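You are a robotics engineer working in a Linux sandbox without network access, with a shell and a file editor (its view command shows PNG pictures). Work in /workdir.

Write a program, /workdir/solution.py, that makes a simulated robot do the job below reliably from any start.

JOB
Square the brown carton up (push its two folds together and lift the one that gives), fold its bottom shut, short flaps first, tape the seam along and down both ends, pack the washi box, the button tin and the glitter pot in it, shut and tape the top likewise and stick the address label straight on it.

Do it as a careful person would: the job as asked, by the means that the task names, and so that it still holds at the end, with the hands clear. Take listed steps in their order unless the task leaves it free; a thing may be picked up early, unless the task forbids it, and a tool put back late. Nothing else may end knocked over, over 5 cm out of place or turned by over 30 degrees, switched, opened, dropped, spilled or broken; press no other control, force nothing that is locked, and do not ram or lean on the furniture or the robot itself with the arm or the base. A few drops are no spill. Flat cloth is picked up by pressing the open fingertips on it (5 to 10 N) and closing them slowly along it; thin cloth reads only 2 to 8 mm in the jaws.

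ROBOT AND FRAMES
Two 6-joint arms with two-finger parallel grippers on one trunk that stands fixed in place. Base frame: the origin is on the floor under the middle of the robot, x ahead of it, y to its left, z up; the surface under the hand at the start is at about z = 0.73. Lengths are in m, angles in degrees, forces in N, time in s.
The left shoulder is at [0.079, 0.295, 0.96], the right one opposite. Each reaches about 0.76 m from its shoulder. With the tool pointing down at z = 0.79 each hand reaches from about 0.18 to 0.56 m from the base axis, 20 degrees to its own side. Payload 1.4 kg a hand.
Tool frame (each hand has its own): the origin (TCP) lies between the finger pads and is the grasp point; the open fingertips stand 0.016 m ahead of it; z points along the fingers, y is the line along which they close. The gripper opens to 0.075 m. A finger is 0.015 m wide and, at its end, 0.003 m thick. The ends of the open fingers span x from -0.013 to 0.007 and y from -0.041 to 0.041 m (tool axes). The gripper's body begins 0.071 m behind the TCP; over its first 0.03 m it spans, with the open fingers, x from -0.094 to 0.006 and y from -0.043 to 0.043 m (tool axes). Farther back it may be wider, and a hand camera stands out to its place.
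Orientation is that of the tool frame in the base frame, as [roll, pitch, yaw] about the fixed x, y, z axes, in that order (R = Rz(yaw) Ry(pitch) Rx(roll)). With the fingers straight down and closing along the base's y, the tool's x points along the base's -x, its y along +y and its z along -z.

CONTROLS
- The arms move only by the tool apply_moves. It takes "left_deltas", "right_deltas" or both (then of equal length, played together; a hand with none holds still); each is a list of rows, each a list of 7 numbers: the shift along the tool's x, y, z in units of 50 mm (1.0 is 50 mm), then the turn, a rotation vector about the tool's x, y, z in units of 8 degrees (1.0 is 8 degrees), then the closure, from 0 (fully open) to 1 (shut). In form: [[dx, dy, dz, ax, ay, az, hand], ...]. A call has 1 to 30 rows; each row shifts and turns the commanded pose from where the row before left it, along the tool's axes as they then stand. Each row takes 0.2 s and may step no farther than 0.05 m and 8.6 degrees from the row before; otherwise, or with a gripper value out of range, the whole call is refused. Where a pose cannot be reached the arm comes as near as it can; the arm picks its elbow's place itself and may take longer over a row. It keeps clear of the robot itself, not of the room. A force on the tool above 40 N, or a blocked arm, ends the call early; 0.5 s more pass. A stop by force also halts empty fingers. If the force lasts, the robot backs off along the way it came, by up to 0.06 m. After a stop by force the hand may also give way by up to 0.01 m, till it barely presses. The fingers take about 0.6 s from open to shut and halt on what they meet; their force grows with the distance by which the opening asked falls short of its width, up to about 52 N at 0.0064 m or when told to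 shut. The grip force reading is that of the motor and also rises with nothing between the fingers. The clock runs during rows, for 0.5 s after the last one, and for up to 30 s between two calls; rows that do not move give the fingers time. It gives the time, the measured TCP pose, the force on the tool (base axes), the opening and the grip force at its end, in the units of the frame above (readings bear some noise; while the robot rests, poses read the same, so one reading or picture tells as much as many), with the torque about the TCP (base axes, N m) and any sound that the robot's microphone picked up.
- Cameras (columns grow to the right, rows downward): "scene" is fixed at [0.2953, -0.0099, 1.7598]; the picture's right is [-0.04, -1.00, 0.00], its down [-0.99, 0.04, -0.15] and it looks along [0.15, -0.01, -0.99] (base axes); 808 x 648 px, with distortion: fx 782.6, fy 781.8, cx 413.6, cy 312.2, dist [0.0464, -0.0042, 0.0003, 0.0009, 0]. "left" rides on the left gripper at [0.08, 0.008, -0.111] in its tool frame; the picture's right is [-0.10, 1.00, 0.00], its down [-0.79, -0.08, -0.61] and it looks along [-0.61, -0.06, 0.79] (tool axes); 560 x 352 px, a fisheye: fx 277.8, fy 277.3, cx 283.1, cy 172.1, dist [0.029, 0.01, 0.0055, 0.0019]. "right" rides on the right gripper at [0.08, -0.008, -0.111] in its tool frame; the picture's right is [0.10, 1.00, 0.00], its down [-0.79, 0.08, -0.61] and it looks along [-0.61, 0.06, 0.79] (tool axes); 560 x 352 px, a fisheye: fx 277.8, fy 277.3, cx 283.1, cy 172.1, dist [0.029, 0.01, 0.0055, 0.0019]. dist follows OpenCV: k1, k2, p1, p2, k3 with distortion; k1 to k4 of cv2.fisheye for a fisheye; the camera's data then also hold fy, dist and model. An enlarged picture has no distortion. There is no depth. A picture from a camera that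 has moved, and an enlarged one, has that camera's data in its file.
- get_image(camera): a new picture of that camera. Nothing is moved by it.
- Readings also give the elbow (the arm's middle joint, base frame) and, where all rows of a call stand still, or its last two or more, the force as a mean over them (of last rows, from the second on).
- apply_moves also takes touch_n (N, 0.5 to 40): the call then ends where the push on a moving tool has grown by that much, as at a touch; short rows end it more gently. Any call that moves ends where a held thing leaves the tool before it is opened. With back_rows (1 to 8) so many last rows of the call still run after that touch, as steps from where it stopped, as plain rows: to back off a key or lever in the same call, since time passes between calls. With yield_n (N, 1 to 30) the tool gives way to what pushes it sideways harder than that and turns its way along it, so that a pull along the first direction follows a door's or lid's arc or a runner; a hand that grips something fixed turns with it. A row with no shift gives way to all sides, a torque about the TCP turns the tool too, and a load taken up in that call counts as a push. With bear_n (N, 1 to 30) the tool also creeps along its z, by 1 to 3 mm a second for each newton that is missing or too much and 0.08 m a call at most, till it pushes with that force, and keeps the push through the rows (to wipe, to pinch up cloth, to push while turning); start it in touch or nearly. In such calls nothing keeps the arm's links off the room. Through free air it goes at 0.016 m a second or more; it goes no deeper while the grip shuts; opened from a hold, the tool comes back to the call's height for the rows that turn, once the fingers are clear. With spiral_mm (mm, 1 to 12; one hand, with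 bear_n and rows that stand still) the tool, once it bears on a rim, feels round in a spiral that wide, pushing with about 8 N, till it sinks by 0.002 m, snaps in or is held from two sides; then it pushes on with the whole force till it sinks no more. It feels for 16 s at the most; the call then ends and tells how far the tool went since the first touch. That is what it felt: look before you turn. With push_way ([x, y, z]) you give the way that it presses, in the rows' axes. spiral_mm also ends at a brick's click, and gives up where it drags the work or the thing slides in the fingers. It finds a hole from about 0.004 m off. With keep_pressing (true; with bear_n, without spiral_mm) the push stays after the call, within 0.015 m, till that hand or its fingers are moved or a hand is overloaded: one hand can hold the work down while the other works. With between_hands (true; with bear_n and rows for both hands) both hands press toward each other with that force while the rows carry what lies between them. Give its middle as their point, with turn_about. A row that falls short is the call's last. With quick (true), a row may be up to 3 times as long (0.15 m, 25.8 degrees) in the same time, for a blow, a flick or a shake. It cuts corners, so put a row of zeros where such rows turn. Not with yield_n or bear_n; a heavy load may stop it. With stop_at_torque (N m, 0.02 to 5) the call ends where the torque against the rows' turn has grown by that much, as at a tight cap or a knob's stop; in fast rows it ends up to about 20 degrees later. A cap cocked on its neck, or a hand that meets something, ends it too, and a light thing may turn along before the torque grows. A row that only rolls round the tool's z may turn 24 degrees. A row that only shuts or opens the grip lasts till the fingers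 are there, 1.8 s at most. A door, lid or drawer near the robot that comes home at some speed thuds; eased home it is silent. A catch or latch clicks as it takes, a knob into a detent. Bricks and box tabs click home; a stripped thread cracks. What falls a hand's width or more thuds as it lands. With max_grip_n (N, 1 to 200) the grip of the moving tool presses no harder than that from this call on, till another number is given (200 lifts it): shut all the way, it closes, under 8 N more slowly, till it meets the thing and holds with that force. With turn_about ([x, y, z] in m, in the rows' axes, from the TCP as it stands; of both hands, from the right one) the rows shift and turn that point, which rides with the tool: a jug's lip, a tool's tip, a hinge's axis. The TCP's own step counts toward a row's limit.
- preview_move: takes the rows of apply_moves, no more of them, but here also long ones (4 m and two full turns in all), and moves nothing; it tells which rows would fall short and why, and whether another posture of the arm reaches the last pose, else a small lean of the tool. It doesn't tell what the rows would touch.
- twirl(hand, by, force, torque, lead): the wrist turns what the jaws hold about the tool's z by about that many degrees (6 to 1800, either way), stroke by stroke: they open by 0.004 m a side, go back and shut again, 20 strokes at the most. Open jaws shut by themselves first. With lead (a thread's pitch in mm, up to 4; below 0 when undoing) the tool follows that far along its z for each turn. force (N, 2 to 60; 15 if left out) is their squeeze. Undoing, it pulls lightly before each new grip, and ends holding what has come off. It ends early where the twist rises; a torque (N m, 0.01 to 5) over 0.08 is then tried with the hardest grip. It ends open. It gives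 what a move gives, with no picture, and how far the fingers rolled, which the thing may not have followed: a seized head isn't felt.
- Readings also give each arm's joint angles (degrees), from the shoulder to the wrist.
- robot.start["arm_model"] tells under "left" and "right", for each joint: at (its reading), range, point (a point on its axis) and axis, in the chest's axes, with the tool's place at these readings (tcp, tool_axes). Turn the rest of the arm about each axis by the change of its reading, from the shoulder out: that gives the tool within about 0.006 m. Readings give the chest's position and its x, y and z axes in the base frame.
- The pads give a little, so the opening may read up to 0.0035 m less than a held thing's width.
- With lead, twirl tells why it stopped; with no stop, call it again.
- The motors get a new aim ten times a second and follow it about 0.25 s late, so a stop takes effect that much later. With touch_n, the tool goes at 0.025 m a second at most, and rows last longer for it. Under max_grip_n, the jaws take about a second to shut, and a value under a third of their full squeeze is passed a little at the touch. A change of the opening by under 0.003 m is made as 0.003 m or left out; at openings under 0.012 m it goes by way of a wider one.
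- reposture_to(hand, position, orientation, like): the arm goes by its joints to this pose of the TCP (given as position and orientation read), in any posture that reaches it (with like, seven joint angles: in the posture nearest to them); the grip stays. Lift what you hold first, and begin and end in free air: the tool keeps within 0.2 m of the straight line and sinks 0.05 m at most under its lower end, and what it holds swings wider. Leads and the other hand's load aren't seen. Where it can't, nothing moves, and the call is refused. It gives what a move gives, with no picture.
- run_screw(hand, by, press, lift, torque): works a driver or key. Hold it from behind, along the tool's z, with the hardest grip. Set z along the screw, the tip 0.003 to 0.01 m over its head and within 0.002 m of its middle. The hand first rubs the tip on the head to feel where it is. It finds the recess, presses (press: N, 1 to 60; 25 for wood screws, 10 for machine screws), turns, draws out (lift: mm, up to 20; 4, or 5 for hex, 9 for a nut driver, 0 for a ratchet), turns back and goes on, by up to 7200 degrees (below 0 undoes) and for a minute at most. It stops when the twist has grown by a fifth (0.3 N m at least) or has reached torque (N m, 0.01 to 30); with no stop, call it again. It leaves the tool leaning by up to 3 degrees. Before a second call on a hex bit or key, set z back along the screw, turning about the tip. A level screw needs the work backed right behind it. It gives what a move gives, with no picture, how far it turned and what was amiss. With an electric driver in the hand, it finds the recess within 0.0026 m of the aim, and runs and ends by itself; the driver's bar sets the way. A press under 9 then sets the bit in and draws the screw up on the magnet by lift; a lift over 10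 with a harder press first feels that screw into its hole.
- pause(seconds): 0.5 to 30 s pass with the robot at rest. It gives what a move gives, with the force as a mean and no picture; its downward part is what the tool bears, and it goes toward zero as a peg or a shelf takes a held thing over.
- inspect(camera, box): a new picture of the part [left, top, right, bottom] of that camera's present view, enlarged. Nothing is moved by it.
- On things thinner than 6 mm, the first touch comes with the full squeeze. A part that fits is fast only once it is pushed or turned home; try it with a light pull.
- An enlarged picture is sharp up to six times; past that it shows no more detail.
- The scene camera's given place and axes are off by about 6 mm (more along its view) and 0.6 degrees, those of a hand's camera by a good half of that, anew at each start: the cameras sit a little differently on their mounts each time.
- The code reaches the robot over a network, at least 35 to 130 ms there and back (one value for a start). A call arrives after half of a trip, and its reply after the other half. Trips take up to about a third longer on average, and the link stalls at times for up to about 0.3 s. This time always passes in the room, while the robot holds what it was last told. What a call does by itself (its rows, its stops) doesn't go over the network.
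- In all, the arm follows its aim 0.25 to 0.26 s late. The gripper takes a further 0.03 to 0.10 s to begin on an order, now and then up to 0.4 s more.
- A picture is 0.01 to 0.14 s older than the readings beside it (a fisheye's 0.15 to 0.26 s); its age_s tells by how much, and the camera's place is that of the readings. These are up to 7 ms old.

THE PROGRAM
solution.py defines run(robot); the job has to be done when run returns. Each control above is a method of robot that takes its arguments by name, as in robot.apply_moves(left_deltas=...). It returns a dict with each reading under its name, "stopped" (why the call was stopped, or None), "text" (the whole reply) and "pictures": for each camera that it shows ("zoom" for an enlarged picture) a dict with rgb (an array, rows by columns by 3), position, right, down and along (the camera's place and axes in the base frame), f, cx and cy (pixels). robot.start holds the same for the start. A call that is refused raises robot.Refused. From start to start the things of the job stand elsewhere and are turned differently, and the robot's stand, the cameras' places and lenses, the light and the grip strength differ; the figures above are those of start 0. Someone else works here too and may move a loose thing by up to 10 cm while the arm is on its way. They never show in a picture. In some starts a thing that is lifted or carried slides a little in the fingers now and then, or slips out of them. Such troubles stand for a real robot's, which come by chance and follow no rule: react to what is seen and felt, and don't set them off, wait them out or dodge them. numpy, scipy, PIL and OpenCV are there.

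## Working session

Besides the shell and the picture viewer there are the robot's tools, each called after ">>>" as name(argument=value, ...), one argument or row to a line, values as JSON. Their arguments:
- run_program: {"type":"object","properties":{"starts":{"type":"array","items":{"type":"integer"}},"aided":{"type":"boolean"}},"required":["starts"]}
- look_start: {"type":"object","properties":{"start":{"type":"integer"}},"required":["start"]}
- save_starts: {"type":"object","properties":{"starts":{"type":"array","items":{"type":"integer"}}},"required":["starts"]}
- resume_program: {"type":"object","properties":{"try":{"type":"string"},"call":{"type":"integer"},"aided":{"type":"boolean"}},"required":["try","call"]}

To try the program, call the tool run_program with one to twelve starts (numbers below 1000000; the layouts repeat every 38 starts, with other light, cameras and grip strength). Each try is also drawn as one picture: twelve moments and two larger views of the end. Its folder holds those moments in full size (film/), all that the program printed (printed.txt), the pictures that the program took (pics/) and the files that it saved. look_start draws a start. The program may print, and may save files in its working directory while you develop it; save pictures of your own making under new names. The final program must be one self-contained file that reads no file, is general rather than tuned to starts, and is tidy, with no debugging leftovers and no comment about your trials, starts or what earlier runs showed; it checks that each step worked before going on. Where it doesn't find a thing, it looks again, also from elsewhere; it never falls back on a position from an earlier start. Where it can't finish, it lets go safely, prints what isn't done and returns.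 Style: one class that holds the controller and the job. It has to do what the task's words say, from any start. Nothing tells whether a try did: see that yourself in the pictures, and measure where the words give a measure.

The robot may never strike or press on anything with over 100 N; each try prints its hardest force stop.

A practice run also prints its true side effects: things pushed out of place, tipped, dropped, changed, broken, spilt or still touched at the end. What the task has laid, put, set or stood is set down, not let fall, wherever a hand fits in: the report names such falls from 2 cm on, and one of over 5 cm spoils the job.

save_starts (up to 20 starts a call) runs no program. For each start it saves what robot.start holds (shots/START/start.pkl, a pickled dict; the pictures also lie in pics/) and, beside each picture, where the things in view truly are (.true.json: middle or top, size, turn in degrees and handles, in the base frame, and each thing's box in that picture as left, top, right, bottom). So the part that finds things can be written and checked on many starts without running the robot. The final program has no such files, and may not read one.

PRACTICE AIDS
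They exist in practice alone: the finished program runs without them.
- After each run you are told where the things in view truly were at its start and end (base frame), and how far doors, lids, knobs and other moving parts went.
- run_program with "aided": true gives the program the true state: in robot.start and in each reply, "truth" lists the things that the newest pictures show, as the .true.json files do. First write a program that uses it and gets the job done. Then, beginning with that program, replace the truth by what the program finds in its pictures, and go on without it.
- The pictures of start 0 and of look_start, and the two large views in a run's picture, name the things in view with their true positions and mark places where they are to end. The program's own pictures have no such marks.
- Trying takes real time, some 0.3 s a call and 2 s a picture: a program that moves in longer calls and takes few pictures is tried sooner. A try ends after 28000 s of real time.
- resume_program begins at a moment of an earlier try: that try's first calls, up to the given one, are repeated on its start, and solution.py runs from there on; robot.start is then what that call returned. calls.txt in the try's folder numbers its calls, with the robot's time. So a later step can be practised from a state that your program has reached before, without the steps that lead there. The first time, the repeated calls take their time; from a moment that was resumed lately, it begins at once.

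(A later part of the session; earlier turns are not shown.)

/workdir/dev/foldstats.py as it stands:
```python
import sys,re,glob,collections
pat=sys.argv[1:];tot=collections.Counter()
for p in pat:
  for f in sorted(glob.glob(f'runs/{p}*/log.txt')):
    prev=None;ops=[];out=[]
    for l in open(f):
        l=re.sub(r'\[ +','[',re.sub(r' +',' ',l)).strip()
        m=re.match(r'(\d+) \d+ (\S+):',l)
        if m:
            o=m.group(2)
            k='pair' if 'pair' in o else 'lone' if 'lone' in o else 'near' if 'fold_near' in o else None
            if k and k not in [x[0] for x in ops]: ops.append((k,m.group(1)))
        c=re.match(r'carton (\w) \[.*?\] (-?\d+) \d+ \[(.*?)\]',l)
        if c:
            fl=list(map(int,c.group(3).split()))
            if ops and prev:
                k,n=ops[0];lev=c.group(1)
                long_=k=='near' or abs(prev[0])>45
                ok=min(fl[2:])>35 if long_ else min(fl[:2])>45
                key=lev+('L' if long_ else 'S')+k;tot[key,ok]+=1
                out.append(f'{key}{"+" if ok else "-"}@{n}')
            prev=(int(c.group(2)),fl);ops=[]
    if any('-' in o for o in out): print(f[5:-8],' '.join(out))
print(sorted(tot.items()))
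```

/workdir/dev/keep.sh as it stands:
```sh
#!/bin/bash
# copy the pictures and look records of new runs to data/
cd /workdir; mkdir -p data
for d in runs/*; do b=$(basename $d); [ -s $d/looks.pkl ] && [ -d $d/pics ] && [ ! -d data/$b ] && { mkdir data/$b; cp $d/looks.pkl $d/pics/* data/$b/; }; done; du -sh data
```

>>> run_program(
  starts=[175,213,184,186,193,196,201,202,203,204,218,225],
  aided=true,
)

```text
start 175: the program ran to its end; ended at 1510 s after 791 calls; force stops 0; side effects: none; picture: runs/138_start175/film.png
truly, at the start (base frame, m): brown carton middle [0.484, -0.195, 0.732], turned -90.0 degrees; washi box middle [0.744, 0.171, 0.75], turned 117.0 degrees; brown carton inside top [0.441, -0.195, 0.813], turned -90.0 degrees; button tin middle [0.693, 0.09, 0.752], turned 130.0 degrees; glitter pot middle [0.648, 0.167, 0.761], turned 120.0 degrees; address label middle [0.57, 0.07, 0.811], turned 120.0 degrees; label feeder middle [0.547, 0.057, 0.773], turned 120.0 degrees; brown carton left bottom flap middle [0.399, -0.165, 0.738], turned to 0.0 degrees (shut 90.0, open 0.0); brown carton front bottom flap middle [0.395, -0.195, 0.732], turned to 0.0 degrees (shut 90.0, open 0.0); brown carton left wall middle [0.484, -0.165, 0.738], turned to 2.0 degrees (shut 90.0, open 0.0); brown carton back bottom flap middle [0.395, -0.355, 0.741], turned to 0.0 degrees (shut 90.0, open 0.0); card mat middle [0.632, 0.106, 0.733], turned 120.0 degrees; brown carton back wall middle [0.484, -0.355, 0.741], turned to 178.0 degrees (shut 90.0, open 0.0); brown carton left top flap middle [0.568, -0.165, 0.738], turned to 0.0 degrees (shut 90.0, open 0.0); brown carton front top flap middle [0.572, -0.195, 0.732], turned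 to 0.0 degrees (shut 90.0, open 0.0); brown carton back top flap middle [0.572, -0.355, 0.741], turned to 0.0 degrees (shut 90.0, open 0.0)
truly, at the end (base frame, m): brown carton middle [0.381, -0.207, 0.78], turned 87.0 degrees; washi box middle [0.493, -0.165, 0.751], turned -98.0 degrees; address label middle [0.428, -0.207, 0.83], turned 179.0 degrees
truly, parts that move: brown carton left bottom flap turns from 90 (shut) to 0 (open) degrees: 0 at the start, 0 to 168.5 on the way, 89.7 at the end; brown carton front bottom flap turns from 90 (shut) to 0 (open) degrees: 0 at the start, -3.5 to 90.6 on the way, 89.9 at the end; brown carton left wall turns from 90 (shut) to 0 (open) degrees: 2 at the start, 2 to 135 on the way, 88.1 at the end; brown carton back bottom flap turns from 90 (shut) to 0 (open) degrees: 0 at the start, -13.7 to 90.4 on the way, 89.9 at the end; brown carton back wall turns from 90 (shut) to 0 (open) degrees: 178 at the start, 45 to 178 on the way, 91.9 at the end; brown carton left top flap turns from 90 (shut) to 0 (open) degrees: 0 at the start, -0.3 to 128.3 on the way, 90 at the end; brown carton front top flap turns from 90 (shut) to 0 (open) degrees: 0 at the start, -6.7 to 90.3 on the way, 90.2 at the end; brown carton back top flap turns from 90 (shut) to 0 (open) degrees: 0 at the start, -2.2 to 90.3 on the way, 90.2 at the end

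start 213: the program ran to its end; ended at 1314 s after 725 calls; force stops 0; side effects: none; picture: runs/138_start213/film.png
truly, at the start (base frame, m): brown carton middle [0.484, -0.195, 0.732], turned -90.0 degrees; washi box middle [0.744, 0.171, 0.75], turned 117.0 degrees; brown carton inside top [0.441, -0.195, 0.813], turned -90.0 degrees; button tin middle [0.693, 0.09, 0.752], turned 130.0 degrees; glitter pot middle [0.648, 0.167, 0.761], turned 120.0 degrees; address label middle [0.57, 0.07, 0.811], turned 120.0 degrees; brown carton left bottom flap middle [0.399, -0.165, 0.738], turned to 0.0 degrees (shut 90.0, open 0.0); brown carton front bottom flap middle [0.395, -0.195, 0.732], turned to 0.0 degrees (shut 90.0, open 0.0); label feeder middle [0.547, 0.057, 0.773], turned 120.0 degrees; brown carton left wall middle [0.484, -0.165, 0.738], turned to 2.0 degrees (shut 90.0, open 0.0); brown carton back bottom flap middle [0.395, -0.355, 0.741], turned to 0.0 degrees (shut 90.0, open 0.0); brown carton left top flap middle [0.568, -0.165, 0.738], turned to 0.0 degrees (shut 90.0, open 0.0); brown carton front top flap middle [0.572, -0.195, 0.732], turned to 0.0 degrees (shut 90.0, open 0.0); brown carton back wall middle [0.484, -0.355, 0.741], turned to 178.0 degrees (shut 90.0, open 0.0); card mat middle [0.632, 0.106, 0.733], turned 120.0 degrees; brown carton back top flap middle [0.572, -0.355, 0.741], turned to 0.0 degrees (shut 90.0, open 0.0)
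truly, at the end (base frame, m): brown carton middle [0.369, -0.343, 0.78], turned 89.0 degrees; washi box middle [0.756, 0.182, 0.75], turned 112.0 degrees; brown carton inside top [0.451, -0.345, 0.738], turned 89.0 degrees; button tin middle [0.43, -0.28, 0.755], turned -173.0 degrees; glitter pot middle [0.496, -0.347, 0.759], turned -74.0 degrees; address label middle [0.57, 0.072, 0.811], turned 120.0 degrees
truly, parts that move: brown carton left bottom flap turns from 90 (shut) to 0 (open) degrees: 0 at the start, 0 to 167.2 on the way, 98 at the end; brown carton front bottom flap turns from 90 (shut) to 0 (open) degrees: 0 at the start, -3.1 to 90.6 on the way, 90.5 at the end; brown carton left wall turns from 90 (shut) to 0 (open) degrees: 2 at the start, 2 to 135 on the way, 88.1 at the end; brown carton back bottom flap turns from 90 (shut) to 0 (open) degrees: 0 at the start, -17.4 to 90.4 on the way, 90.2 at the end; brown carton left top flap turns from 90 (shut) to 0 (open) degrees: 0 at the start, -0.3 to 5 on the way, -0.3 at the end; brown carton front top flap turns from 90 (shut) to 0 (open) degrees: 0 at the start, -1.2 to 5.1 on the way, 0.9 at the end; brown carton back wall turns from 90 (shut) to 0 (open) degrees: 178 at the start, 45 to 178 on the way, 91.9 at the end; brown carton back top flap turns from 90 (shut) to 0 (open) degrees: 0 at the start, -2 to 1 on the way, -1.1 at the end
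STOP the washi box is not in the carton

start 184: the program ran to its end; ended at 1531 s after 827 calls; force stops 2, the hardest at 48 N; side effects: none; picture: runs/138_start184/film.png
truly, at the start (base frame, m): brown carton middle [0.434, -0.145, 0.732], turned -90.0 degrees; washi box middle [0.524, 0.319, 0.75], turned -168.0 degrees; brown carton inside top [0.391, -0.145, 0.813], turned -90.0 degrees; button tin middle [0.589, 0.249, 0.752], turned -155.0 degrees; glitter pot middle [0.503, 0.225, 0.761], turned -165.0 degrees; address label middle [0.577, 0.124, 0.811], turned -165.0 degrees; brown carton left bottom flap middle [0.349, -0.115, 0.738], turned to 0.0 degrees (shut 90.0, open 0.0); brown carton front bottom flap middle [0.345, -0.145, 0.732], turned to 0.0 degrees (shut 90.0, open 0.0); brown carton left wall middle [0.434, -0.115, 0.738], turned to 2.0 degrees (shut 90.0, open 0.0); brown carton back bottom flap middle [0.345, -0.305, 0.741], turned to 0.0 degrees (shut 90.0, open 0.0); brown carton back wall middle [0.434, -0.305, 0.741], turned to 178.0 degrees (shut 90.0, open 0.0); brown carton left top flap middle [0.518, -0.115, 0.738], turned to 0.0 degrees (shut 90.0, open 0.0); brown carton front top flap middle [0.522, -0.145, 0.732], turned to 0.0 degrees (shut 90.0, open 0.0); label feeder middle [0.584, 0.099, 0.773], turned -165.0 degrees; card mat middle [0.558, 0.193, 0.733], turned -165.0 degrees; brown carton back top flap middle [0.522, -0.305, 0.741], turned to 0.0 degrees (shut 90.0, open 0.0)
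truly, at the end (base frame, m): brown carton middle [0.44, -0.028, 0.78], turned -52.0 degrees; glitter pot middle [0.353, -0.108, 0.759], turned 117.0 degrees; address label middle [0.577, 0.124, 0.811], turned -165.0 degrees; brown carton left top flap middle [0.33, -0.023, 0.824], turned to 89.9 degrees (shut 90.0, open 0.0); brown carton left wall middle [0.306, 0.01, 0.78], turned to 91.1 degrees (shut 90.0, open 0.0); brown carton front top flap middle [0.408, -0.054, 0.828], turned to 90.2 degrees (shut 90.0, open 0.0)
truly, parts that move: brown carton left bottom flap turns from 90 (shut) to 0 (open) degrees: 0 at the start, 0 to 141.5 on the way, 89.7 at the end; brown carton front bottom flap turns from 90 (shut) to 0 (open) degrees: 0 at the start, -0.2 to 90.8 on the way, 90 at the end; brown carton left wall turns from 90 (shut) to 0 (open) degrees: 2 at the start, 2 to 135 on the way, 91.1 at the end; brown carton back bottom flap turns from 90 (shut) to 0 (open) degrees: 0 at the start, -19.3 to 90.8 on the way, 90 at the end; brown carton back wall turns from 90 (shut) to 0 (open) degrees: 178 at the start, 45 to 178 on the way, 88.9 at the end; brown carton left top flap turns from 90 (shut) to 0 (open) degrees: 0 at the start, 0 to 109.8 on the way, 89.9 at the end; brown carton front top flap turns from 90 (shut) to 0 (open) degrees: 0 at the start, -6 to 90.3 on the way, 90.2 at the end; brown carton back top flap turns from 90 (shut) to 0 (open) degrees: 0 at the start, -10.8 to 90.3 on the way, 90.2 at the end
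STOP the carton could not be brought into place

start 186: the program ran to its end; ended at 1622 s after 881 calls; force stops 0; side effects: none; picture: runs/138_start186/film.png
truly, at the start (base frame, m): brown carton middle [0.463, -0.236, 0.732], turned -88.0 degrees; washi box middle [0.615, 0.149, 0.75], turned 87.0 degrees; brown carton inside top [0.421, -0.238, 0.813], turned -88.0 degrees; button tin middle [0.53, 0.104, 0.752], turned 100.0 degrees; glitter pot middle [0.53, 0.194, 0.761], turned 90.0 degrees; address label middle [0.413, 0.15, 0.811], turned 90.0 degrees; label feeder middle [0.387, 0.15, 0.773], turned 90.0 degrees; brown carton left bottom flap middle [0.377, -0.209, 0.738], turned to 0.0 degrees (shut 90.0, open 0.0); brown carton front bottom flap middle [0.375, -0.239, 0.732], turned to 0.0 degrees (shut 90.0, open 0.0); brown carton left wall middle [0.462, -0.206, 0.738], turned to 2.0 degrees (shut 90.0, open 0.0); card mat middle [0.485, 0.149, 0.733], turned 90.0 degrees; brown carton left top flap middle [0.547, -0.203, 0.738], turned to 0.0 degrees (shut 90.0, open 0.0); brown carton back bottom flap middle [0.38, -0.399, 0.741], turned to 0.0 degrees (shut 90.0, open 0.0); brown carton front top flap middle [0.552, -0.233, 0.732], turned to 0.0 degrees (shut 90.0, open 0.0); brown carton back wall middle [0.469, -0.396, 0.741], turned to 178.0 degrees (shut 90.0, open 0.0); brown carton back top flap middle [0.558, -0.393, 0.741], turned to 0.0 degrees (shut 90.0, open 0.0)
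truly, at the end (base frame, m): brown carton middle [0.519, -0.106, 0.78], turned -64.0 degrees; washi box middle [0.466, -0.113, 0.759], turned -66.0 degrees; brown carton inside top [0.445, -0.143, 0.738], turned -64.0 degrees; address label middle [0.43, -0.166, 0.831], turned 24.0 degrees; label feeder middle [0.39, 0.149, 0.773], turned 90.0 degrees; card mat middle [0.488, 0.148, 0.733], turned 90.0 degrees; brown carton left wall middle [0.397, -0.045, 0.78], turned to 88.1 degrees (shut 90.0, open 0.0)
truly, parts that move: brown carton left bottom flap turns from 90 (shut) to 0 (open) degrees: 0 at the start, 0 to 169.2 on the way, 89.7 at the end; brown carton front bottom flap turns from 90 (shut) to 0 (open) degrees: 0 at the start, -1.5 to 90.6 on the way, 90 at the end; brown carton left wall turns from 90 (shut) to 0 (open) degrees: 2 at the start, 2 to 135 on the way, 88.1 at the end; brown carton left top flap turns from 90 (shut) to 0 (open) degrees: 0 at the start, -1.6 to 116.9 on the way, 90 at the end; brown carton back bottom flap turns from 90 (shut) to 0 (open) degrees: 0 at the start, -16.8 to 90.4 on the way, 90 at the end; brown carton front top flap turns from 90 (shut) to 0 (open) degrees: 0 at the start, -6.3 to 90.3 on the way, 90.3 at the end; brown carton back wall turns from 90 (shut) to 0 (open) degrees: 178 at the start, 45 to 178 on the way, 91.9 at the end; brown carton back top flap turns from 90 (shut) to 0 (open) degrees: 0 at the start, -7.6 to 90.3 on the way, 90.2 at the end

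start 193: the program ran to its end; ended at 1994 s after 1030 calls; force stops 0; side effects: none; picture: runs/138_start193/film.png
truly, at the start (base frame, m): brown carton middle [0.478, -0.199, 0.732], turned -78.0 degrees; washi box middle [0.681, 0.235, 0.75], turned 132.0 degrees; brown carton inside top [0.437, -0.208, 0.813], turned -78.0 degrees; button tin middle [0.653, 0.143, 0.752], turned 145.0 degrees; glitter pot middle [0.589, 0.206, 0.761], turned 135.0 degrees; address label middle [0.539, 0.091, 0.811], turned 135.0 degrees; brown carton left bottom flap middle [0.388, -0.188, 0.738], turned to 0.0 degrees (shut 90.0, open 0.0); brown carton front bottom flap middle [0.391, -0.218, 0.732], turned to 0.0 degrees (shut 90.0, open 0.0); brown carton left wall middle [0.471, -0.17, 0.738], turned to 2.0 degrees (shut 90.0, open 0.0); brown carton back bottom flap middle [0.425, -0.375, 0.741], turned to 0.0 degrees (shut 90.0, open 0.0); brown carton left top flap middle [0.554, -0.152, 0.738], turned to 0.0 degrees (shut 90.0, open 0.0); label feeder middle [0.521, 0.073, 0.773], turned 135.0 degrees; brown carton front top flap middle [0.565, -0.18, 0.732], turned to 0.0 degrees (shut 90.0, open 0.0); brown carton back wall middle [0.512, -0.356, 0.741], turned to 178.0 degrees (shut 90.0, open 0.0); brown carton back top flap middle [0.599, -0.337, 0.741], turned to 0.0 degrees (shut 90.0, open 0.0); card mat middle [0.59, 0.143, 0.733], turned 135.0 degrees
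truly, at the end (base frame, m): brown carton middle [0.552, -0.174, 0.78], turned -73.0 degrees; washi box middle [0.479, -0.169, 0.751], turned -72.0 degrees; address label middle [0.437, -0.202, 0.83], turned -164.0 degrees; label feeder middle [0.52, 0.073, 0.773], turned 135.0 degrees
truly, parts that move: brown carton left bottom flap turns from 90 (shut) to 0 (open) degrees: 0 at the start, 0 to 165.4 on the way, 89.7 at the end; brown carton front bottom flap turns from 90 (shut) to 0 (open) degrees: 0 at the start, -2.4 to 90.6 on the way, 90 at the end; brown carton left wall turns from 90 (shut) to 0 (open) degrees: 2 at the start, 2 to 135 on the way, 87.7 at the end; brown carton back bottom flap turns from 90 (shut) to 0 (open) degrees: 0 at the start, -21.7 to 90.4 on the way, 90 at the end; brown carton left top flap turns from 90 (shut) to 0 (open) degrees: 0 at the start, 0 to 120.4 on the way, 89.9 at the end; brown carton front top flap turns from 90 (shut) to 0 (open) degrees: 0 at the start, -1.8 to 90.3 on the way, 90.2 at the end; brown carton back wall turns from 90 (shut) to 0 (open) degrees: 178 at the start, 45 to 178 on the way, 92.3 at the end; brown carton back top flap turns from 90 (shut) to 0 (open) degrees: 0 at the start, -3.3 to 90.3 on the way, 90.2 at the end

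start 196: the program ran to its end; ended at 551 s after 297 calls; force stops 0; side effects: none; picture: runs/138_start196/film.png
truly, at the start (base frame, m): washi box middle [0.489, 0.069, 0.75], turned 1.0 degrees; brown carton inside top [0.435, -0.102, 0.813], turned -88.0 degrees; button tin middle [0.438, 0.15, 0.752], turned 14.0 degrees; glitter pot middle [0.528, 0.157, 0.761], turned 4.0 degrees; address label middle [0.475, 0.27, 0.811], turned 4.0 degrees; brown carton left bottom flap middle [0.391, -0.074, 0.738], turned to 0.0 degrees (shut 90.0, open 0.0); brown carton front bottom flap middle [0.388, -0.104, 0.732], turned to 0.0 degrees (shut 90.0, open 0.0); brown carton back bottom flap middle [0.395, -0.264, 0.741], turned to 0.0 degrees (shut 90.0, open 0.0); brown carton left wall middle [0.476, -0.07, 0.738], turned to 2.0 degrees (shut 90.0, open 0.0); label feeder middle [0.473, 0.296, 0.773], turned 4.0 degrees; brown carton right bottom flap middle [0.4, -0.294, 0.735], turned to -0.0 degrees (shut 90.0, open 0.0); card mat middle [0.48, 0.198, 0.733], turned 4.0 degrees; brown carton back wall middle [0.484, -0.26, 0.741], turned to 178.0 degrees (shut 90.0, open 0.0); brown carton right wall middle [0.485, -0.29, 0.735], turned to 2.0 degrees (shut 90.0, open 0.0); brown carton left top flap middle [0.561, -0.067, 0.738], turned to 0.0 degrees (shut 90.0, open 0.0); brown carton front top flap middle [0.566, -0.097, 0.732], turned to 0.0 degrees (shut 90.0, open 0.0)
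truly, at the end (base frame, m): brown carton middle [0.463, -0.293, 0.859], turned -5.0 degrees; washi box middle [0.489, 0.069, 0.75], turned 1.0 degrees; brown carton inside top [0.47, -0.212, 0.901], turned -5.0 degrees; button tin middle [0.438, 0.15, 0.752], turned 14.0 degrees; glitter pot middle [0.528, 0.157, 0.761], turned 4.0 degrees; address label middle [0.475, 0.27, 0.811], turned 4.0 degrees; label feeder middle [0.473, 0.296, 0.773], turned 4.0 degrees; card mat middle [0.48, 0.198, 0.733], turned 4.0 degrees
truly, parts that move: brown carton left bottom flap turns from 90 (shut) to 0 (open) degrees: 0 at the start, 0 to 172 on the way, 103.5 at the end; brown carton front bottom flap turns from 90 (shut) to 0 (open) degrees: 0 at the start, -1.5 to 90.6 on the way, 52.9 at the end; brown carton back bottom flap turns from 90 (shut) to 0 (open) degrees: 0 at the start, -16.1 to 14 on the way, 1.7 at the end; brown carton left wall turns from 90 (shut) to 0 (open) degrees: 2 at the start, 2 to 135 on the way, 87.8 at the end; brown carton right bottom flap turns from 90 (shut) to 0 (open) degrees: -0 at the start, -0 to 153.3 on the way, 92.5 at the end; brown carton back wall turns from 90 (shut) to 0 (open) degrees: 178 at the start, 45 to 178 on the way, 92.2 at the end; brown carton right wall turns from 90 (shut) to 0 (open) degrees: 2 at the start, 2 to 135 on the way, 87.8 at the end; brown carton left top flap turns from 90 (shut) to 0 (open) degrees: 0 at the start, 0 to 0.4 on the way, 0.4 at the end
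STOP folding the long flaps did not work

start 201: the program ran to its end; ended at 1617 s after 870 calls; force stops 0; side effects: none; picture: runs/138_start201/film.png
truly, at the start (base frame, m): brown carton middle [0.439, -0.093, 0.732], turned -73.0 degrees; washi box middle [0.505, 0.118, 0.75], turned 36.0 degrees; brown carton inside top [0.399, -0.106, 0.813], turned -73.0 degrees; button tin middle [0.417, 0.157, 0.752], turned 49.0 degrees; glitter pot middle [0.487, 0.213, 0.761], turned 39.0 degrees; address label middle [0.379, 0.276, 0.811], turned 39.0 degrees; label feeder middle [0.363, 0.297, 0.773], turned 39.0 degrees; card mat middle [0.424, 0.22, 0.733], turned 39.0 degrees; brown carton left bottom flap middle [0.349, -0.089, 0.738], turned to 0.0 degrees (shut 90.0, open 0.0); brown carton front bottom flap middle [0.354, -0.119, 0.732], turned to 0.0 degrees (shut 90.0, open 0.0); brown carton left wall middle [0.431, -0.064, 0.738], turned to 2.0 degrees (shut 90.0, open 0.0); brown carton left top flap middle [0.512, -0.04, 0.738], turned to 0.0 degrees (shut 90.0, open 0.0); brown carton back bottom flap middle [0.401, -0.272, 0.741], turned to 0.0 degrees (shut 90.0, open 0.0); brown carton front top flap middle [0.524, -0.067, 0.732], turned to 0.0 degrees (shut 90.0, open 0.0); brown carton back wall middle [0.486, -0.246, 0.741], turned to 178.0 degrees (shut 90.0, open 0.0); brown carton back top flap middle [0.571, -0.22, 0.741], turned to 0.0 degrees (shut 90.0, open 0.0)
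truly, at the end (base frame, m): brown carton middle [0.5, -0.202, 0.78], turned -131.0 degrees; brown carton inside top [0.438, -0.148, 0.738], turned -131.0 degrees; glitter pot middle [0.422, -0.115, 0.761], turned -129.0 degrees; address label middle [0.465, -0.175, 0.832], turned -44.0 degrees; label feeder middle [0.363, 0.297, 0.773], turned 38.0 degrees; card mat middle [0.424, 0.22, 0.733], turned 39.0 degrees
truly, parts that move: brown carton left bottom flap turns from 90 (shut) to 0 (open) degrees: 0 at the start, 0 to 166.1 on the way, 89.7 at the end; brown carton front bottom flap turns from 90 (shut) to 0 (open) degrees: 0 at the start, -1.5 to 90.6 on the way, 90 at the end; brown carton left wall turns from 90 (shut) to 0 (open) degrees: 2 at the start, 2 to 135 on the way, 88 at the end; brown carton left top flap turns from 90 (shut) to 0 (open) degrees: 0 at the start, -0.2 to 114.6 on the way, 89.7 at the end; brown carton back bottom flap turns from 90 (shut) to 0 (open) degrees: 0 at the start, -14.7 to 90.4 on the way, 90 at the end; brown carton front top flap turns from 90 (shut) to 0 (open) degrees: 0 at the start, -8.7 to 90.3 on the way, 86.9 at the end; brown carton back wall turns from 90 (shut) to 0 (open) degrees: 178 at the start, 45 to 178 on the way, 92 at the end; brown carton back top flap turns from 90 (shut) to 0 (open) degrees: 0 at the start, -5.6 to 90.3 on the way, 89.9 at the end

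start 202: the program ran to its end; ended at 1571 s after 816 calls; force stops 0; side effects: none; picture: runs/138_start202/film.png
truly, at the start (base frame, m): brown carton middle [0.434, -0.195, 0.732], turned -90.0 degrees; washi box middle [0.477, 0.251, 0.75], turned -173.0 degrees; brown carton inside top [0.391, -0.195, 0.813], turned -90.0 degrees; button tin middle [0.536, 0.175, 0.752], turned -160.0 degrees; glitter pot middle [0.447, 0.16, 0.761], turned -170.0 degrees; address label middle [0.511, 0.052, 0.811], turned -170.0 degrees; brown carton left bottom flap middle [0.349, -0.165, 0.738], turned to 0.0 degrees (shut 90.0, open 0.0); brown carton front bottom flap middle [0.345, -0.195, 0.732], turned to 0.0 degrees (shut 90.0, open 0.0); brown carton left wall middle [0.434, -0.165, 0.738], turned to 2.0 degrees (shut 90.0, open 0.0); brown carton back bottom flap middle [0.345, -0.355, 0.741], turned to 0.0 degrees (shut 90.0, open 0.0); brown carton left top flap middle [0.518, -0.165, 0.738], turned to 0.0 degrees (shut 90.0, open 0.0); brown carton front top flap middle [0.522, -0.195, 0.732], turned to 0.0 degrees (shut 90.0, open 0.0); brown carton back wall middle [0.434, -0.355, 0.741], turned to 178.0 degrees (shut 90.0, open 0.0); label feeder middle [0.515, 0.026, 0.773], turned -170.0 degrees; card mat middle [0.499, 0.123, 0.733], turned -170.0 degrees; brown carton back top flap middle [0.522, -0.355, 0.741], turned to 0.0 degrees (shut 90.0, open 0.0)
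truly, at the end (base frame, m): brown carton middle [0.527, -0.187, 0.78], turned -70.0 degrees; glitter pot middle [0.419, -0.222, 0.759], turned 96.0 degrees; address label middle [0.483, -0.199, 0.83], turned -159.0 degrees; card mat middle [0.5, 0.124, 0.733], turned -170.0 degrees
truly, parts that move: brown carton left bottom flap turns from 90 (shut) to 0 (open) degrees: 0 at the start, 0 to 154 on the way, 89.7 at the end; brown carton front bottom flap turns from 90 (shut) to 0 (open) degrees: 0 at the start, -1.5 to 90.4 on the way, 90 at the end; brown carton left wall turns from 90 (shut) to 0 (open) degrees: 2 at the start, 2 to 135 on the way, 91.8 at the end; brown carton back bottom flap turns from 90 (shut) to 0 (open) degrees: 0 at the start, -14 to 90.4 on the way, 90 at the end; brown carton left top flap turns from 90 (shut) to 0 (open) degrees: 0 at the start, 0 to 115 on the way, 89.9 at the end; brown carton front top flap turns from 90 (shut) to 0 (open) degrees: 0 at the start, -1.4 to 90.3 on the way, 90.2 at the end; brown carton back wall turns from 90 (shut) to 0 (open) degrees: 178 at the start, 45 to 178 on the way, 88.2 at the end; brown carton back top flap turns from 90 (shut) to 0 (open) degrees: 0 at the start, -6 to 90.3 on the way, 90.2 at the end

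start 203: the program ran to its end; ended at 1523 s after 808 calls; force stops 0; side effects: none; picture: runs/138_start203/film.png
truly, at the start (base frame, m): brown carton middle [0.43, -0.195, 0.732], turned -97.0 degrees; washi box middle [0.442, 0.074, 0.75], turned -70.0 degrees; brown carton inside top [0.388, -0.189, 0.813], turned -97.0 degrees; button tin middle [0.503, 0.149, 0.752], turned -57.0 degrees; glitter pot middle [0.538, 0.066, 0.761], turned -67.0 degrees; address label middle [0.628, 0.153, 0.811], turned -67.0 degrees; brown carton back bottom flap middle [0.322, -0.342, 0.741], turned to 0.0 degrees (shut 90.0, open 0.0); brown carton front bottom flap middle [0.342, -0.184, 0.732], turned to 0.0 degrees (shut 90.0, open 0.0); brown carton back wall middle [0.41, -0.353, 0.741], turned to 178.0 degrees (shut 90.0, open 0.0); brown carton left bottom flap middle [0.349, -0.154, 0.738], turned to 0.0 degrees (shut 90.0, open 0.0); brown carton left wall middle [0.434, -0.165, 0.738], turned to 2.0 degrees (shut 90.0, open 0.0); brown carton back top flap middle [0.499, -0.364, 0.741], turned to 0.0 degrees (shut 90.0, open 0.0); brown carton front top flap middle [0.518, -0.206, 0.732], turned to 0.0 degrees (shut 90.0, open 0.0); brown carton left top flap middle [0.518, -0.175, 0.738], turned to 0.0 degrees (shut 90.0, open 0.0); red tape gun middle [0.434, -0.543, 0.759], turned -11.0 degrees; card mat middle [0.562, 0.125, 0.733], turned -67.0 degrees
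truly, at the end (base frame, m): brown carton middle [0.507, -0.131, 0.78], turned -63.0 degrees; brown carton inside top [0.435, -0.168, 0.738], turned -63.0 degrees; glitter pot middle [0.399, -0.18, 0.759], turned -118.0 degrees; address label middle [0.396, -0.195, 0.83], turned -152.0 degrees
truly, parts that move: brown carton back bottom flap turns from 90 (shut) to 0 (open) degrees: 0 at the start, -19.7 to 90.5 on the way, 90 at the end; brown carton front bottom flap turns from 90 (shut) to 0 (open) degrees: 0 at the start, -4.6 to 90.4 on the way, 90 at the end; brown carton back wall turns from 90 (shut) to 0 (open) degrees: 178 at the start, 45 to 178 on the way, 90 at the end; brown carton left bottom flap turns from 90 (shut) to 0 (open) degrees: 0 at the start, 0 to 162.9 on the way, 89.7 at the end; brown carton left wall turns from 90 (shut) to 0 (open) degrees: 2 at the start, 2 to 135 on the way, 90 at the end; brown carton back top flap turns from 90 (shut) to 0 (open) degrees: 0 at the start, -5.7 to 90.3 on the way, 90.2 at the end; brown carton front top flap turns from 90 (shut) to 0 (open) degrees: 0 at the start, -2.7 to 90.3 on the way, 90.2 at the end; brown carton left top flap turns from 90 (shut) to 0 (open) degrees: 0 at the start, 0 to 111.1 on the way, 89.9 at the end

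start 204: the program ran to its end; ended at 1428 s after 762 calls; force stops 0; side effects: none; picture: runs/138_start204/film.png
truly, at the start (base frame, m): washi box middle [0.439, 0.097, 0.75], turned -79.0 degrees; brown carton inside top [0.521, -0.117, 0.813], turned -121.0 degrees; button tin middle [0.511, 0.16, 0.752], turned -66.0 degrees; glitter pot middle [0.532, 0.073, 0.761], turned -76.0 degrees; address label middle [0.635, 0.144, 0.811], turned -76.0 degrees; card mat middle [0.565, 0.127, 0.733], turned -76.0 degrees; brown carton back bottom flap middle [0.399, -0.23, 0.741], turned to 0.0 degrees (shut 90.0, open 0.0); brown carton right bottom flap middle [0.387, -0.258, 0.735], turned to -0.0 degrees (shut 90.0, open 0.0); brown carton front bottom flap middle [0.48, -0.093, 0.732], turned to 0.0 degrees (shut 90.0, open 0.0); brown carton left bottom flap middle [0.499, -0.069, 0.738], turned to 0.0 degrees (shut 90.0, open 0.0); brown carton back wall middle [0.475, -0.276, 0.741], turned to 178.0 degrees (shut 90.0, open 0.0); label feeder middle [0.661, 0.15, 0.773], turned -76.0 degrees; brown carton left wall middle [0.572, -0.112, 0.738], turned to 2.0 degrees (shut 90.0, open 0.0); brown carton back top flap middle [0.552, -0.321, 0.741], turned to 0.0 degrees (shut 90.0, open 0.0); brown carton front top flap middle [0.633, -0.183, 0.732], turned to 0.0 degrees (shut 90.0, open 0.0)
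truly, at the end (base frame, m): brown carton middle [0.541, -0.105, 0.78], turned -61.0 degrees; brown carton inside top [0.469, -0.145, 0.738], turned -61.0 degrees; glitter pot middle [0.434, -0.158, 0.759], turned -167.0 degrees; address label middle [0.435, -0.166, 0.83], turned -152.0 degrees
truly, parts that move: brown carton back bottom flap turns from 90 (shut) to 0 (open) degrees: 0 at the start, -19.4 to 90.4 on the way, 90 at the end; brown carton right bottom flap turns from 90 (shut) to 0 (open) degrees: -0 at the start, -0 to 145.7 on the way, 89.7 at the end; brown carton front bottom flap turns from 90 (shut) to 0 (open) degrees: 0 at the start, -3.5 to 90.5 on the way, 90 at the end; brown carton left bottom flap turns from 90 (shut) to 0 (open) degrees: 0 at the start, 0 to 163.4 on the way, 89.7 at the end; brown carton back wall turns from 90 (shut) to 0 (open) degrees: 178 at the start, 45 to 178 on the way, 92.2 at the end; brown carton left wall turns from 90 (shut) to 0 (open) degrees: 2 at the start, 2 to 135 on the way, 87.8 at the end; brown carton back top flap turns from 90 (shut) to 0 (open) degrees: 0 at the start, -4.4 to 90.3 on the way, 90.2 at the end; brown carton front top flap turns from 90 (shut) to 0 (open) degrees: 0 at the start, -1.2 to 90.3 on the way, 90.2 at the end

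start 218: the program ran to its end; ended at 1576 s after 822 calls; force stops 0; side effects: none; picture: runs/138_start218/film.png
truly, at the start (base frame, m): brown carton middle [0.471, -0.135, 0.732], turned -67.0 degrees; washi box middle [0.658, 0.101, 0.75], turned 71.0 degrees; brown carton inside top [0.432, -0.151, 0.813], turned -67.0 degrees; button tin middle [0.564, 0.081, 0.752], turned 84.0 degrees; glitter pot middle [0.588, 0.167, 0.761], turned 74.0 degrees; address label middle [0.464, 0.155, 0.811], turned 74.0 degrees; label feeder middle [0.439, 0.163, 0.773], turned 74.0 degrees; brown carton left bottom flap middle [0.381, -0.14, 0.738], turned to 0.0 degrees (shut 90.0, open 0.0); brown carton front bottom flap middle [0.389, -0.169, 0.732], turned to 0.0 degrees (shut 90.0, open 0.0); brown carton left wall middle [0.459, -0.107, 0.738], turned to 2.0 degrees (shut 90.0, open 0.0); card mat middle [0.533, 0.136, 0.733], turned 74.0 degrees; brown carton back bottom flap middle [0.45, -0.317, 0.741], turned to 0.0 degrees (shut 90.0, open 0.0); brown carton left top flap middle [0.538, -0.074, 0.738], turned to 0.0 degrees (shut 90.0, open 0.0); brown carton front top flap middle [0.553, -0.101, 0.732], turned to 0.0 degrees (shut 90.0, open 0.0); brown carton back wall middle [0.532, -0.282, 0.741], turned to 178.0 degrees (shut 90.0, open 0.0); brown carton back top flap middle [0.614, -0.248, 0.741], turned to 0.0 degrees (shut 90.0, open 0.0)
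truly, at the end (base frame, m): brown carton middle [0.529, -0.123, 0.78], turned -69.0 degrees; washi box middle [0.473, -0.122, 0.75], turned 111.0 degrees; glitter pot middle [0.414, -0.163, 0.759], turned -39.0 degrees; address label middle [0.417, -0.153, 0.831], turned 18.0 degrees; label feeder middle [0.439, 0.163, 0.773], turned 74.0 degrees; card mat middle [0.533, 0.136, 0.733], turned 74.0 degrees
truly, parts that move: brown carton left bottom flap turns from 90 (shut) to 0 (open) degrees: 0 at the start, 0 to 154.6 on the way, 89.7 at the end; brown carton front bottom flap turns from 90 (shut) to 0 (open) degrees: 0 at the start, -1.5 to 90.4 on the way, 90 at the end; brown carton left wall turns from 90 (shut) to 0 (open) degrees: 2 at the start, 2 to 135 on the way, 91.8 at the end; brown carton back bottom flap turns from 90 (shut) to 0 (open) degrees: 0 at the start, -19.4 to 90.4 on the way, 90 at the end; brown carton left top flap turns from 90 (shut) to 0 (open) degrees: 0 at the start, 0 to 111.9 on the way, 89.9 at the end; brown carton front top flap turns from 90 (shut) to 0 (open) degrees: 0 at the start, -8.5 to 90.3 on the way, 90.1 at the end; brown carton back wall turns from 90 (shut) to 0 (open) degrees: 178 at the start, 45 to 178 on the way, 88.2 at the end; brown carton back top flap turns from 90 (shut) to 0 (open) degrees: 0 at the start, -7.7 to 90.3 on the way, 90.2 at the end

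start 225: the program ran to its end; ended at 1490 s after 791 calls; force stops 0; side effects: none; picture: runs/138_start225/film.png
truly, at the start (base frame, m): brown carton middle [0.433, -0.107, 0.732], turned -63.0 degrees; washi box middle [0.671, 0.209, 0.75], turned 91.0 degrees; brown carton inside top [0.396, -0.126, 0.813], turned -63.0 degrees; button tin middle [0.59, 0.157, 0.752], turned 104.0 degrees; glitter pot middle [0.583, 0.247, 0.761], turned 94.0 degrees; address label middle [0.47, 0.194, 0.811], turned 94.0 degrees; label feeder middle [0.444, 0.192, 0.773], turned 94.0 degrees; brown carton left bottom flap middle [0.344, -0.118, 0.738], turned to 0.0 degrees (shut 90.0, open 0.0); brown carton front bottom flap middle [0.354, -0.147, 0.732], turned to 0.0 degrees (shut 90.0, open 0.0); brown carton left wall middle [0.42, -0.08, 0.738], turned to 2.0 degrees (shut 90.0, open 0.0); brown carton left top flap middle [0.496, -0.042, 0.738], turned to 0.0 degrees (shut 90.0, open 0.0); brown carton back bottom flap middle [0.426, -0.29, 0.741], turned to 0.0 degrees (shut 90.0, open 0.0); brown carton front top flap middle [0.513, -0.067, 0.732], turned to 0.0 degrees (shut 90.0, open 0.0); brown carton back wall middle [0.505, -0.25, 0.741], turned to 178.0 degrees (shut 90.0, open 0.0); card mat middle [0.541, 0.199, 0.733], turned 94.0 degrees; brown carton back top flap middle [0.585, -0.21, 0.741], turned to 0.0 degrees (shut 90.0, open 0.0)
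truly, at the end (base frame, m): brown carton middle [0.503, -0.095, 0.78], turned -39.0 degrees; washi box middle [0.456, -0.125, 0.751], turned -39.0 degrees; address label middle [0.437, -0.186, 0.83], turned 48.0 degrees; label feeder middle [0.444, 0.192, 0.773], turned 94.0 degrees; card mat middle [0.542, 0.199, 0.733], turned 94.0 degrees
truly, parts that move: brown carton left bottom flap turns from 90 (shut) to 0 (open) degrees: 0 at the start, 0 to 163.9 on the way, 89.7 at the end; brown carton front bottom flap turns from 90 (shut) to 0 (open) degrees: 0 at the start, -3 to 90.6 on the way, 90 at the end; brown carton left wall turns from 90 (shut) to 0 (open) degrees: 2 at the start, 2 to 135 on the way, 87.8 at the end; brown carton left top flap turns from 90 (shut) to 0 (open) degrees: 0 at the start, 0 to 111.5 on the way, 90 at the end; brown carton back bottom flap turns from 90 (shut) to 0 (open) degrees: 0 at the start, -16.1 to 90.4 on the way, 90 at the end; brown carton front top flap turns from 90 (shut) to 0 (open) degrees: 0 at the start, -2 to 90.3 on the way, 90.2 at the end; brown carton back wall turns from 90 (shut) to 0 (open) degrees: 178 at the start, 45 to 178 on the way, 92.2 at the end; brown carton back top flap turns from 90 (shut) to 0 (open) degrees: 0 at the start, -4.7 to 90.3 on the way, 90.2 at the end
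```

```bash
cd /workdir; dev/keep.sh >/dev/null 2>&1; python3 dev/foldstats.py 138; dev/fl 138_start196 140 192 B | grep -E "pair|lone|urge|bear|carton"
```

```text
138_start175 BSpair+@129 BLpair+@155 TSpair+@529 TLnear-@539 TLnear+@567
138_start184 BSpair+@133 BLpair+@159 TSpair-@580 TSpair-@597 TSlone+@607 TLnear-@626 TLlone+@666
138_start196 BSpair+@122 BLpair-@148 BLlone-@160 BLlone-@187 BLlone-@206 BLlone-@233 BLlone-@252 BLlone-@279
[(('BLlone', False), 6), (('BLpair', False), 1), (('BLpair', True), 11), (('BSpair', True), 12), (('TLlone', True), 1), (('TLnear', False), 2), (('TLnear', True), 9), (('TSlone', True), 1), (('TSpair', False), 2), (('TSpair', True), 9)]
carton B [487 -179] 86 88 [68 90 -2 0] err [-3 0] 0.2
148 pair:sw l e[7 1 0] F[-4 2 -2] m2 r e[2 -3 2] F[-6 4 -3]
149 pair:mo l e[-4 2 -5] F[8 -3 2] r e[-5 0 -1] F[6 -2 0]
150 pair:tr l e[1 -1 0] F[-2 1 -2] r e[2 0 0] F[5 -3 1]
151 pair:th l e[3 9 7] F[-2 10 7] m3 r e[4 -4 1] F[3 -6 4] | 104,93,33,14 492,-178,901 -5
152 pair:th l e[1 1 22] F[-4 15 16] r e[6 -12 3] F[-2 -9 10] | 104,93,89,2 49,-208,9 -4
153 urge:mo l e[1 0 19] F[0 12 24] r e[6 -11 1] F[-3 -12 8] | 104,93,91,2 49,-208,9 -4
157 pair:th l e[4 1 -2] F[7 -5 3] r e[8 -1 3] F[-5 0 -2] | 104,93,53,2 493,-203,901 -3
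carton B [491 -202] 88 87 [88 90 58 4] err [-2 0] 0.6
160 lone:sw l e[5 0 2] F[-4 2 0] m3 r e[4 -1 2] F[-5 3 -2] m4
161 lone:mo l e[-2 0 1] F[-7 5 -2] r e[-5 1 1] F[1 -2 1]
162 lone:tr l e[-1 1 -6] F[8 -4 2] r e[2 -1 0] F[-5 1 0]
163 lone:th l e[2 2 0] F[-1 3 2] r e[4 0 -3] F[5 -3 0] | 104,93,53,3 494,-199,901 -3
164 urge:mo l e[2 2 -2] F[1 1 2] r e[4 0 -3] F[6 -4 -1]
165 lone:th l e[-3 9 -10] F[7 -1 3] r e[3 -2 -3] F[6 -4 0] | 104,93,53,3 494,-202,901 -3
166 urge:mo l e[0 5 -3] F[8 0 3] r e[3 -3 -3] F[4 -5 0] | 104,93,53,3 495,-205,904 -4
167 lone:th l e[2 6 3] F[-6 12 0] r e[3 -5 -4] F[-1 -4 -2] | 104,93,53,5 496,-208,906 -5
168 urge:mo l e[2 4 2] F[5 5 4] r e[4 -6 -4] F[5 -9 1] | 104,93,53,5 497,-21,905 -5
169 lone:th l e[1 9 3] F[1 10 6] r e[3 -6 -4] F[0 -6 -2] | 104,93,53,8 497,-211,902 -5
170 urge:mo l e[1 6 1] F[-1 14 5] r e[5 -8 -3] F[-2 -9 0] | 104,93,53,8 498,-213,901 -4
171 lone:th l e[1 9 5] F[2 13 10] r e[5 -9 -3] F[1 -11 2] | 104,93,53,8 498,-215,901 -4
172 urge:mo l e[2 8 2] F[-4 19 6] r e[5 -9 -3] F[2 -13 1] | 104,93,53,7 497,-216,901 -4
173 lone:th l e[2 -4 27] F[-2 20 22] m4 r e[4 -16 -4] F[-3 -16 1] | 104,93,53,2 497,-228,9 -4
174 urge:mo l e[2 -3 24] F[0 18 26] m4 r e[4 -15 -4] F[-2 -19 0]
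176 lone:th l e[7 -3 1] F[-3 2 -2] m4 r e[8 -2 1] F[-6 3 -3] | 104,93,53,2 497,-239,901 -2
carton B [495 -238] 88 87 [90 90 54 4] err [-1 1] -0.0
carton B [477 -178] 80 88 [88 88 62 6] err [-1 1] -0.1
187 lone:sw l e[4 0 0] F[-6 4 -4] r e[1 -2 -1] F[-5 2 -2]
188 lone:mo l e[-3 1 -1] F[1 -1 2] r e[-4 0 1] F[0 -1 2]
189 lone:tr l e[0 0 0] F[-5 3 1] r e[2 -1 0] F[1 0 1]
190 lone:th l e[4 1 -2] F[3 -1 1] m4 r e[3 -1 -4] F[2 -2 -1] | 104,93,53,2 481,-176,901 -11
191 urge:mo l e[6 -2 4] F[-3 4 -2] m4 r e[3 -1 -3] F[-2 -1 -1] | 104,93,53,2 484,-177,905 -12
192 lone:th l e[7 4 3] F[0 6 3] m3 r e[4 -1 -3] F[-1 -2 0] | 104,93,53,6 482,-178,902 -11
```

```bash
cd /workdir && grep -A200 -m1 "draw near washi" runs/138_start213/log.txt | sed 's/\[ */[/g; s/  */ /g' | grep -v "inspect\|park\|wall\|rise\|carton" | cut -c1-110 | head -34; echo; dev/sm 138_start184 "^ (trouble|carton|label)" 110 | tail -18
```

```text
 draw near washi box [745 168 764] -62
 drag left [733 192 764] [-120 0 0] 0 6
515 965 travel:sw l [730 190 888] e [-2 -2 -2] [0 1 0] F [-7 2 0] o 0 m 7 
516 966 travel:mo l [728 190 791] e [-5 -1 -3] [0 2 0] F [0 0 2] o 0 m 21 
517 967 drag:tr l [733 190 792] e [1 -2 -2] [0 0 0] F [-2 0 0] o 0 m 22 
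518 968 drag:sh l [734 191 777] e [1 -1 1] [0 0 0] F [-5 1 3] o 0 m 23 
519 969 plant:sh l [735 190 775] e [3 -1 2] [0 -1 0] F [-9 2 2] o 0 m 23 
520 970 plant:sh l [737 191 774] e [5 -1 4] [0 -2 0] F [-8 0 3] o 0 m 23 
521 971 plant:sh l [739 190 774] e [6 -1 7] [0 -2 0] F [-8 1 4] o 0 m 23 
522 975 drag:mo l [613 189 768] e [0 -2 -6] [0 0 0] F [-9 2 0] o 0 m 16 
523 976 drag:mo l [613 190 822] e [0 -1 -3] [0 0 0] F [7 -2 0] o 0 m 29 
 thing washi scene [745 169] 0.89 err [0 -4 0] 
 draw near washi box [745 169 764] -64
 drag left [733 193 764] [-120 0 0] 0 6
528 987 travel:sw l [726 196 883] e [-7 3 -6] [0 1 1] F [-8 2 -1] o 0 m 6 
529 988 travel:mo l [728 194 791] e [-5 1 -3] [0 2 0] F [-1 0 1] o 0 m 21 
530 990 drag:tr l [735 193 794] e [2 0 0] [0 0 0] F [2 0 2] o 0 m 21 
531 990 drag:sh l [735 193 775] e [1 -1 -1] [0 0 0] F [-10 1 2] o 0 m 22 
532 991 plant:sh l [737 192 776] e [4 -2 3] [0 -1 0] F [0 1 2] o 0 m 22 
533 992 plant:sh l [739 191 774] e [5 -2 4] [0 -1 0] F [-2 1 3] o 0 m 22 
534 993 plant:sh l [741 191 774] e [7 -2 7] [0 -2 0] F [0 1 4] o 0 m 22 
535 994 plant:sh l [743 191 774] e [9 -3 10] [0 -2 0] F [0 0 4] o 0 m 22 
536 998 drag:mo l [615 190 768] e [1 -4 -6] [0 0 -1] F [-1 -1 0] o 0 m 15 
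537 999 drag:mo l [614 191 819] e [1 -2 -5] [0 0 0] F [4 0 -1] o 0 m 27 
 thing washi scene [746 171] 0.89 err [0 -4 0] 1 
 draw near washi box [746 171 764] -64
 drag left [734 195 764] [-120 0 0] 0 6
542 1010 travel:sw l [731 196 879] e [-3 1 -10] [0 2 0] F [-2 0 -1] o 0 m 5 
543 1012 travel:mo l [732 196 793] e [-2 1 -1] [0 1 0] F [0 0 2] o 0 m 20 
544 1012 drag:tr l [736 195 792] e [1 -1 -2] [0 0 0] F [3 0 0] o 0 m 22 
545 1013 drag:sh l [734 194 777] e [0 -1 1] [0 0 0] F [0 0 2] o 0 m 23 
546 1014 plant:sh l [737 194 775] e [2 -1 2] [0 -1 0] F [-4 0 3] o 0 m 23 
547 1015 plant:sh l [739 193 774] e [5 -2 4] [0 -1 0] F [-1 1 3] o 0 m 23 
548 1016 plant:sh l [741 192 774] e [6 -3 7] [0 -2 0] F [0 0 3] o 0 m 23 

 carton T [420 -146] 23 90 [54 68 -8 -4] err [6 3] -0.6
 carton T [448 -137] 14 90 [88 88 24 54] err [3 3] -0.1
 trouble folding the long flaps stopped in row 11 (left hand): the force on the tool passed its limit 
 carton T [430 -165] 45 90 [88 88 22 54] err [3 5] 0.3
 carton T [452 -179] 80 90 [88 90 22 52] err [4 5] -0.2
 carton T [451 -189] 78 90 [88 88 52 54] err [4 5] -0.6
 carton T [434 -175] 42 90 [88 88 52 54] err [4 5] -0.1
 carton T [431 -150] 22 90 [90 88 52 50] err [3 4] 0.1
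 carton T [431 -150] 22 90 [90 88 52 50] err [3 4] 0.0
 carton T [415 -113] 24 90 [90 82 90 88] err [3 4] 0.3
 carton T [433 -167] -49 90 [90 90 90 90] err [1 4] -0.0
 carton T [443 -120] -90 90 [90 90 90 88] err [0 5] 0.1
 carton T [431 -172] 44 90 [90 90 90 88] err [1 7] 0.3
 carton T [418 -147] 39 90 [90 90 90 88] err [1 7] 0.3
 carton T [408 -127] 39 90 [90 90 90 90] err [1 7] 0.1
 carton T [397 -108] 38 90 [90 90 90 88] err [1 8] 0.2
 carton T [386 -89] 38 90 [90 90 90 90] err [2 7] 0.5
 carton T [377 -72] 38 90 [90 90 90 88] err [1 6] 0.3
```

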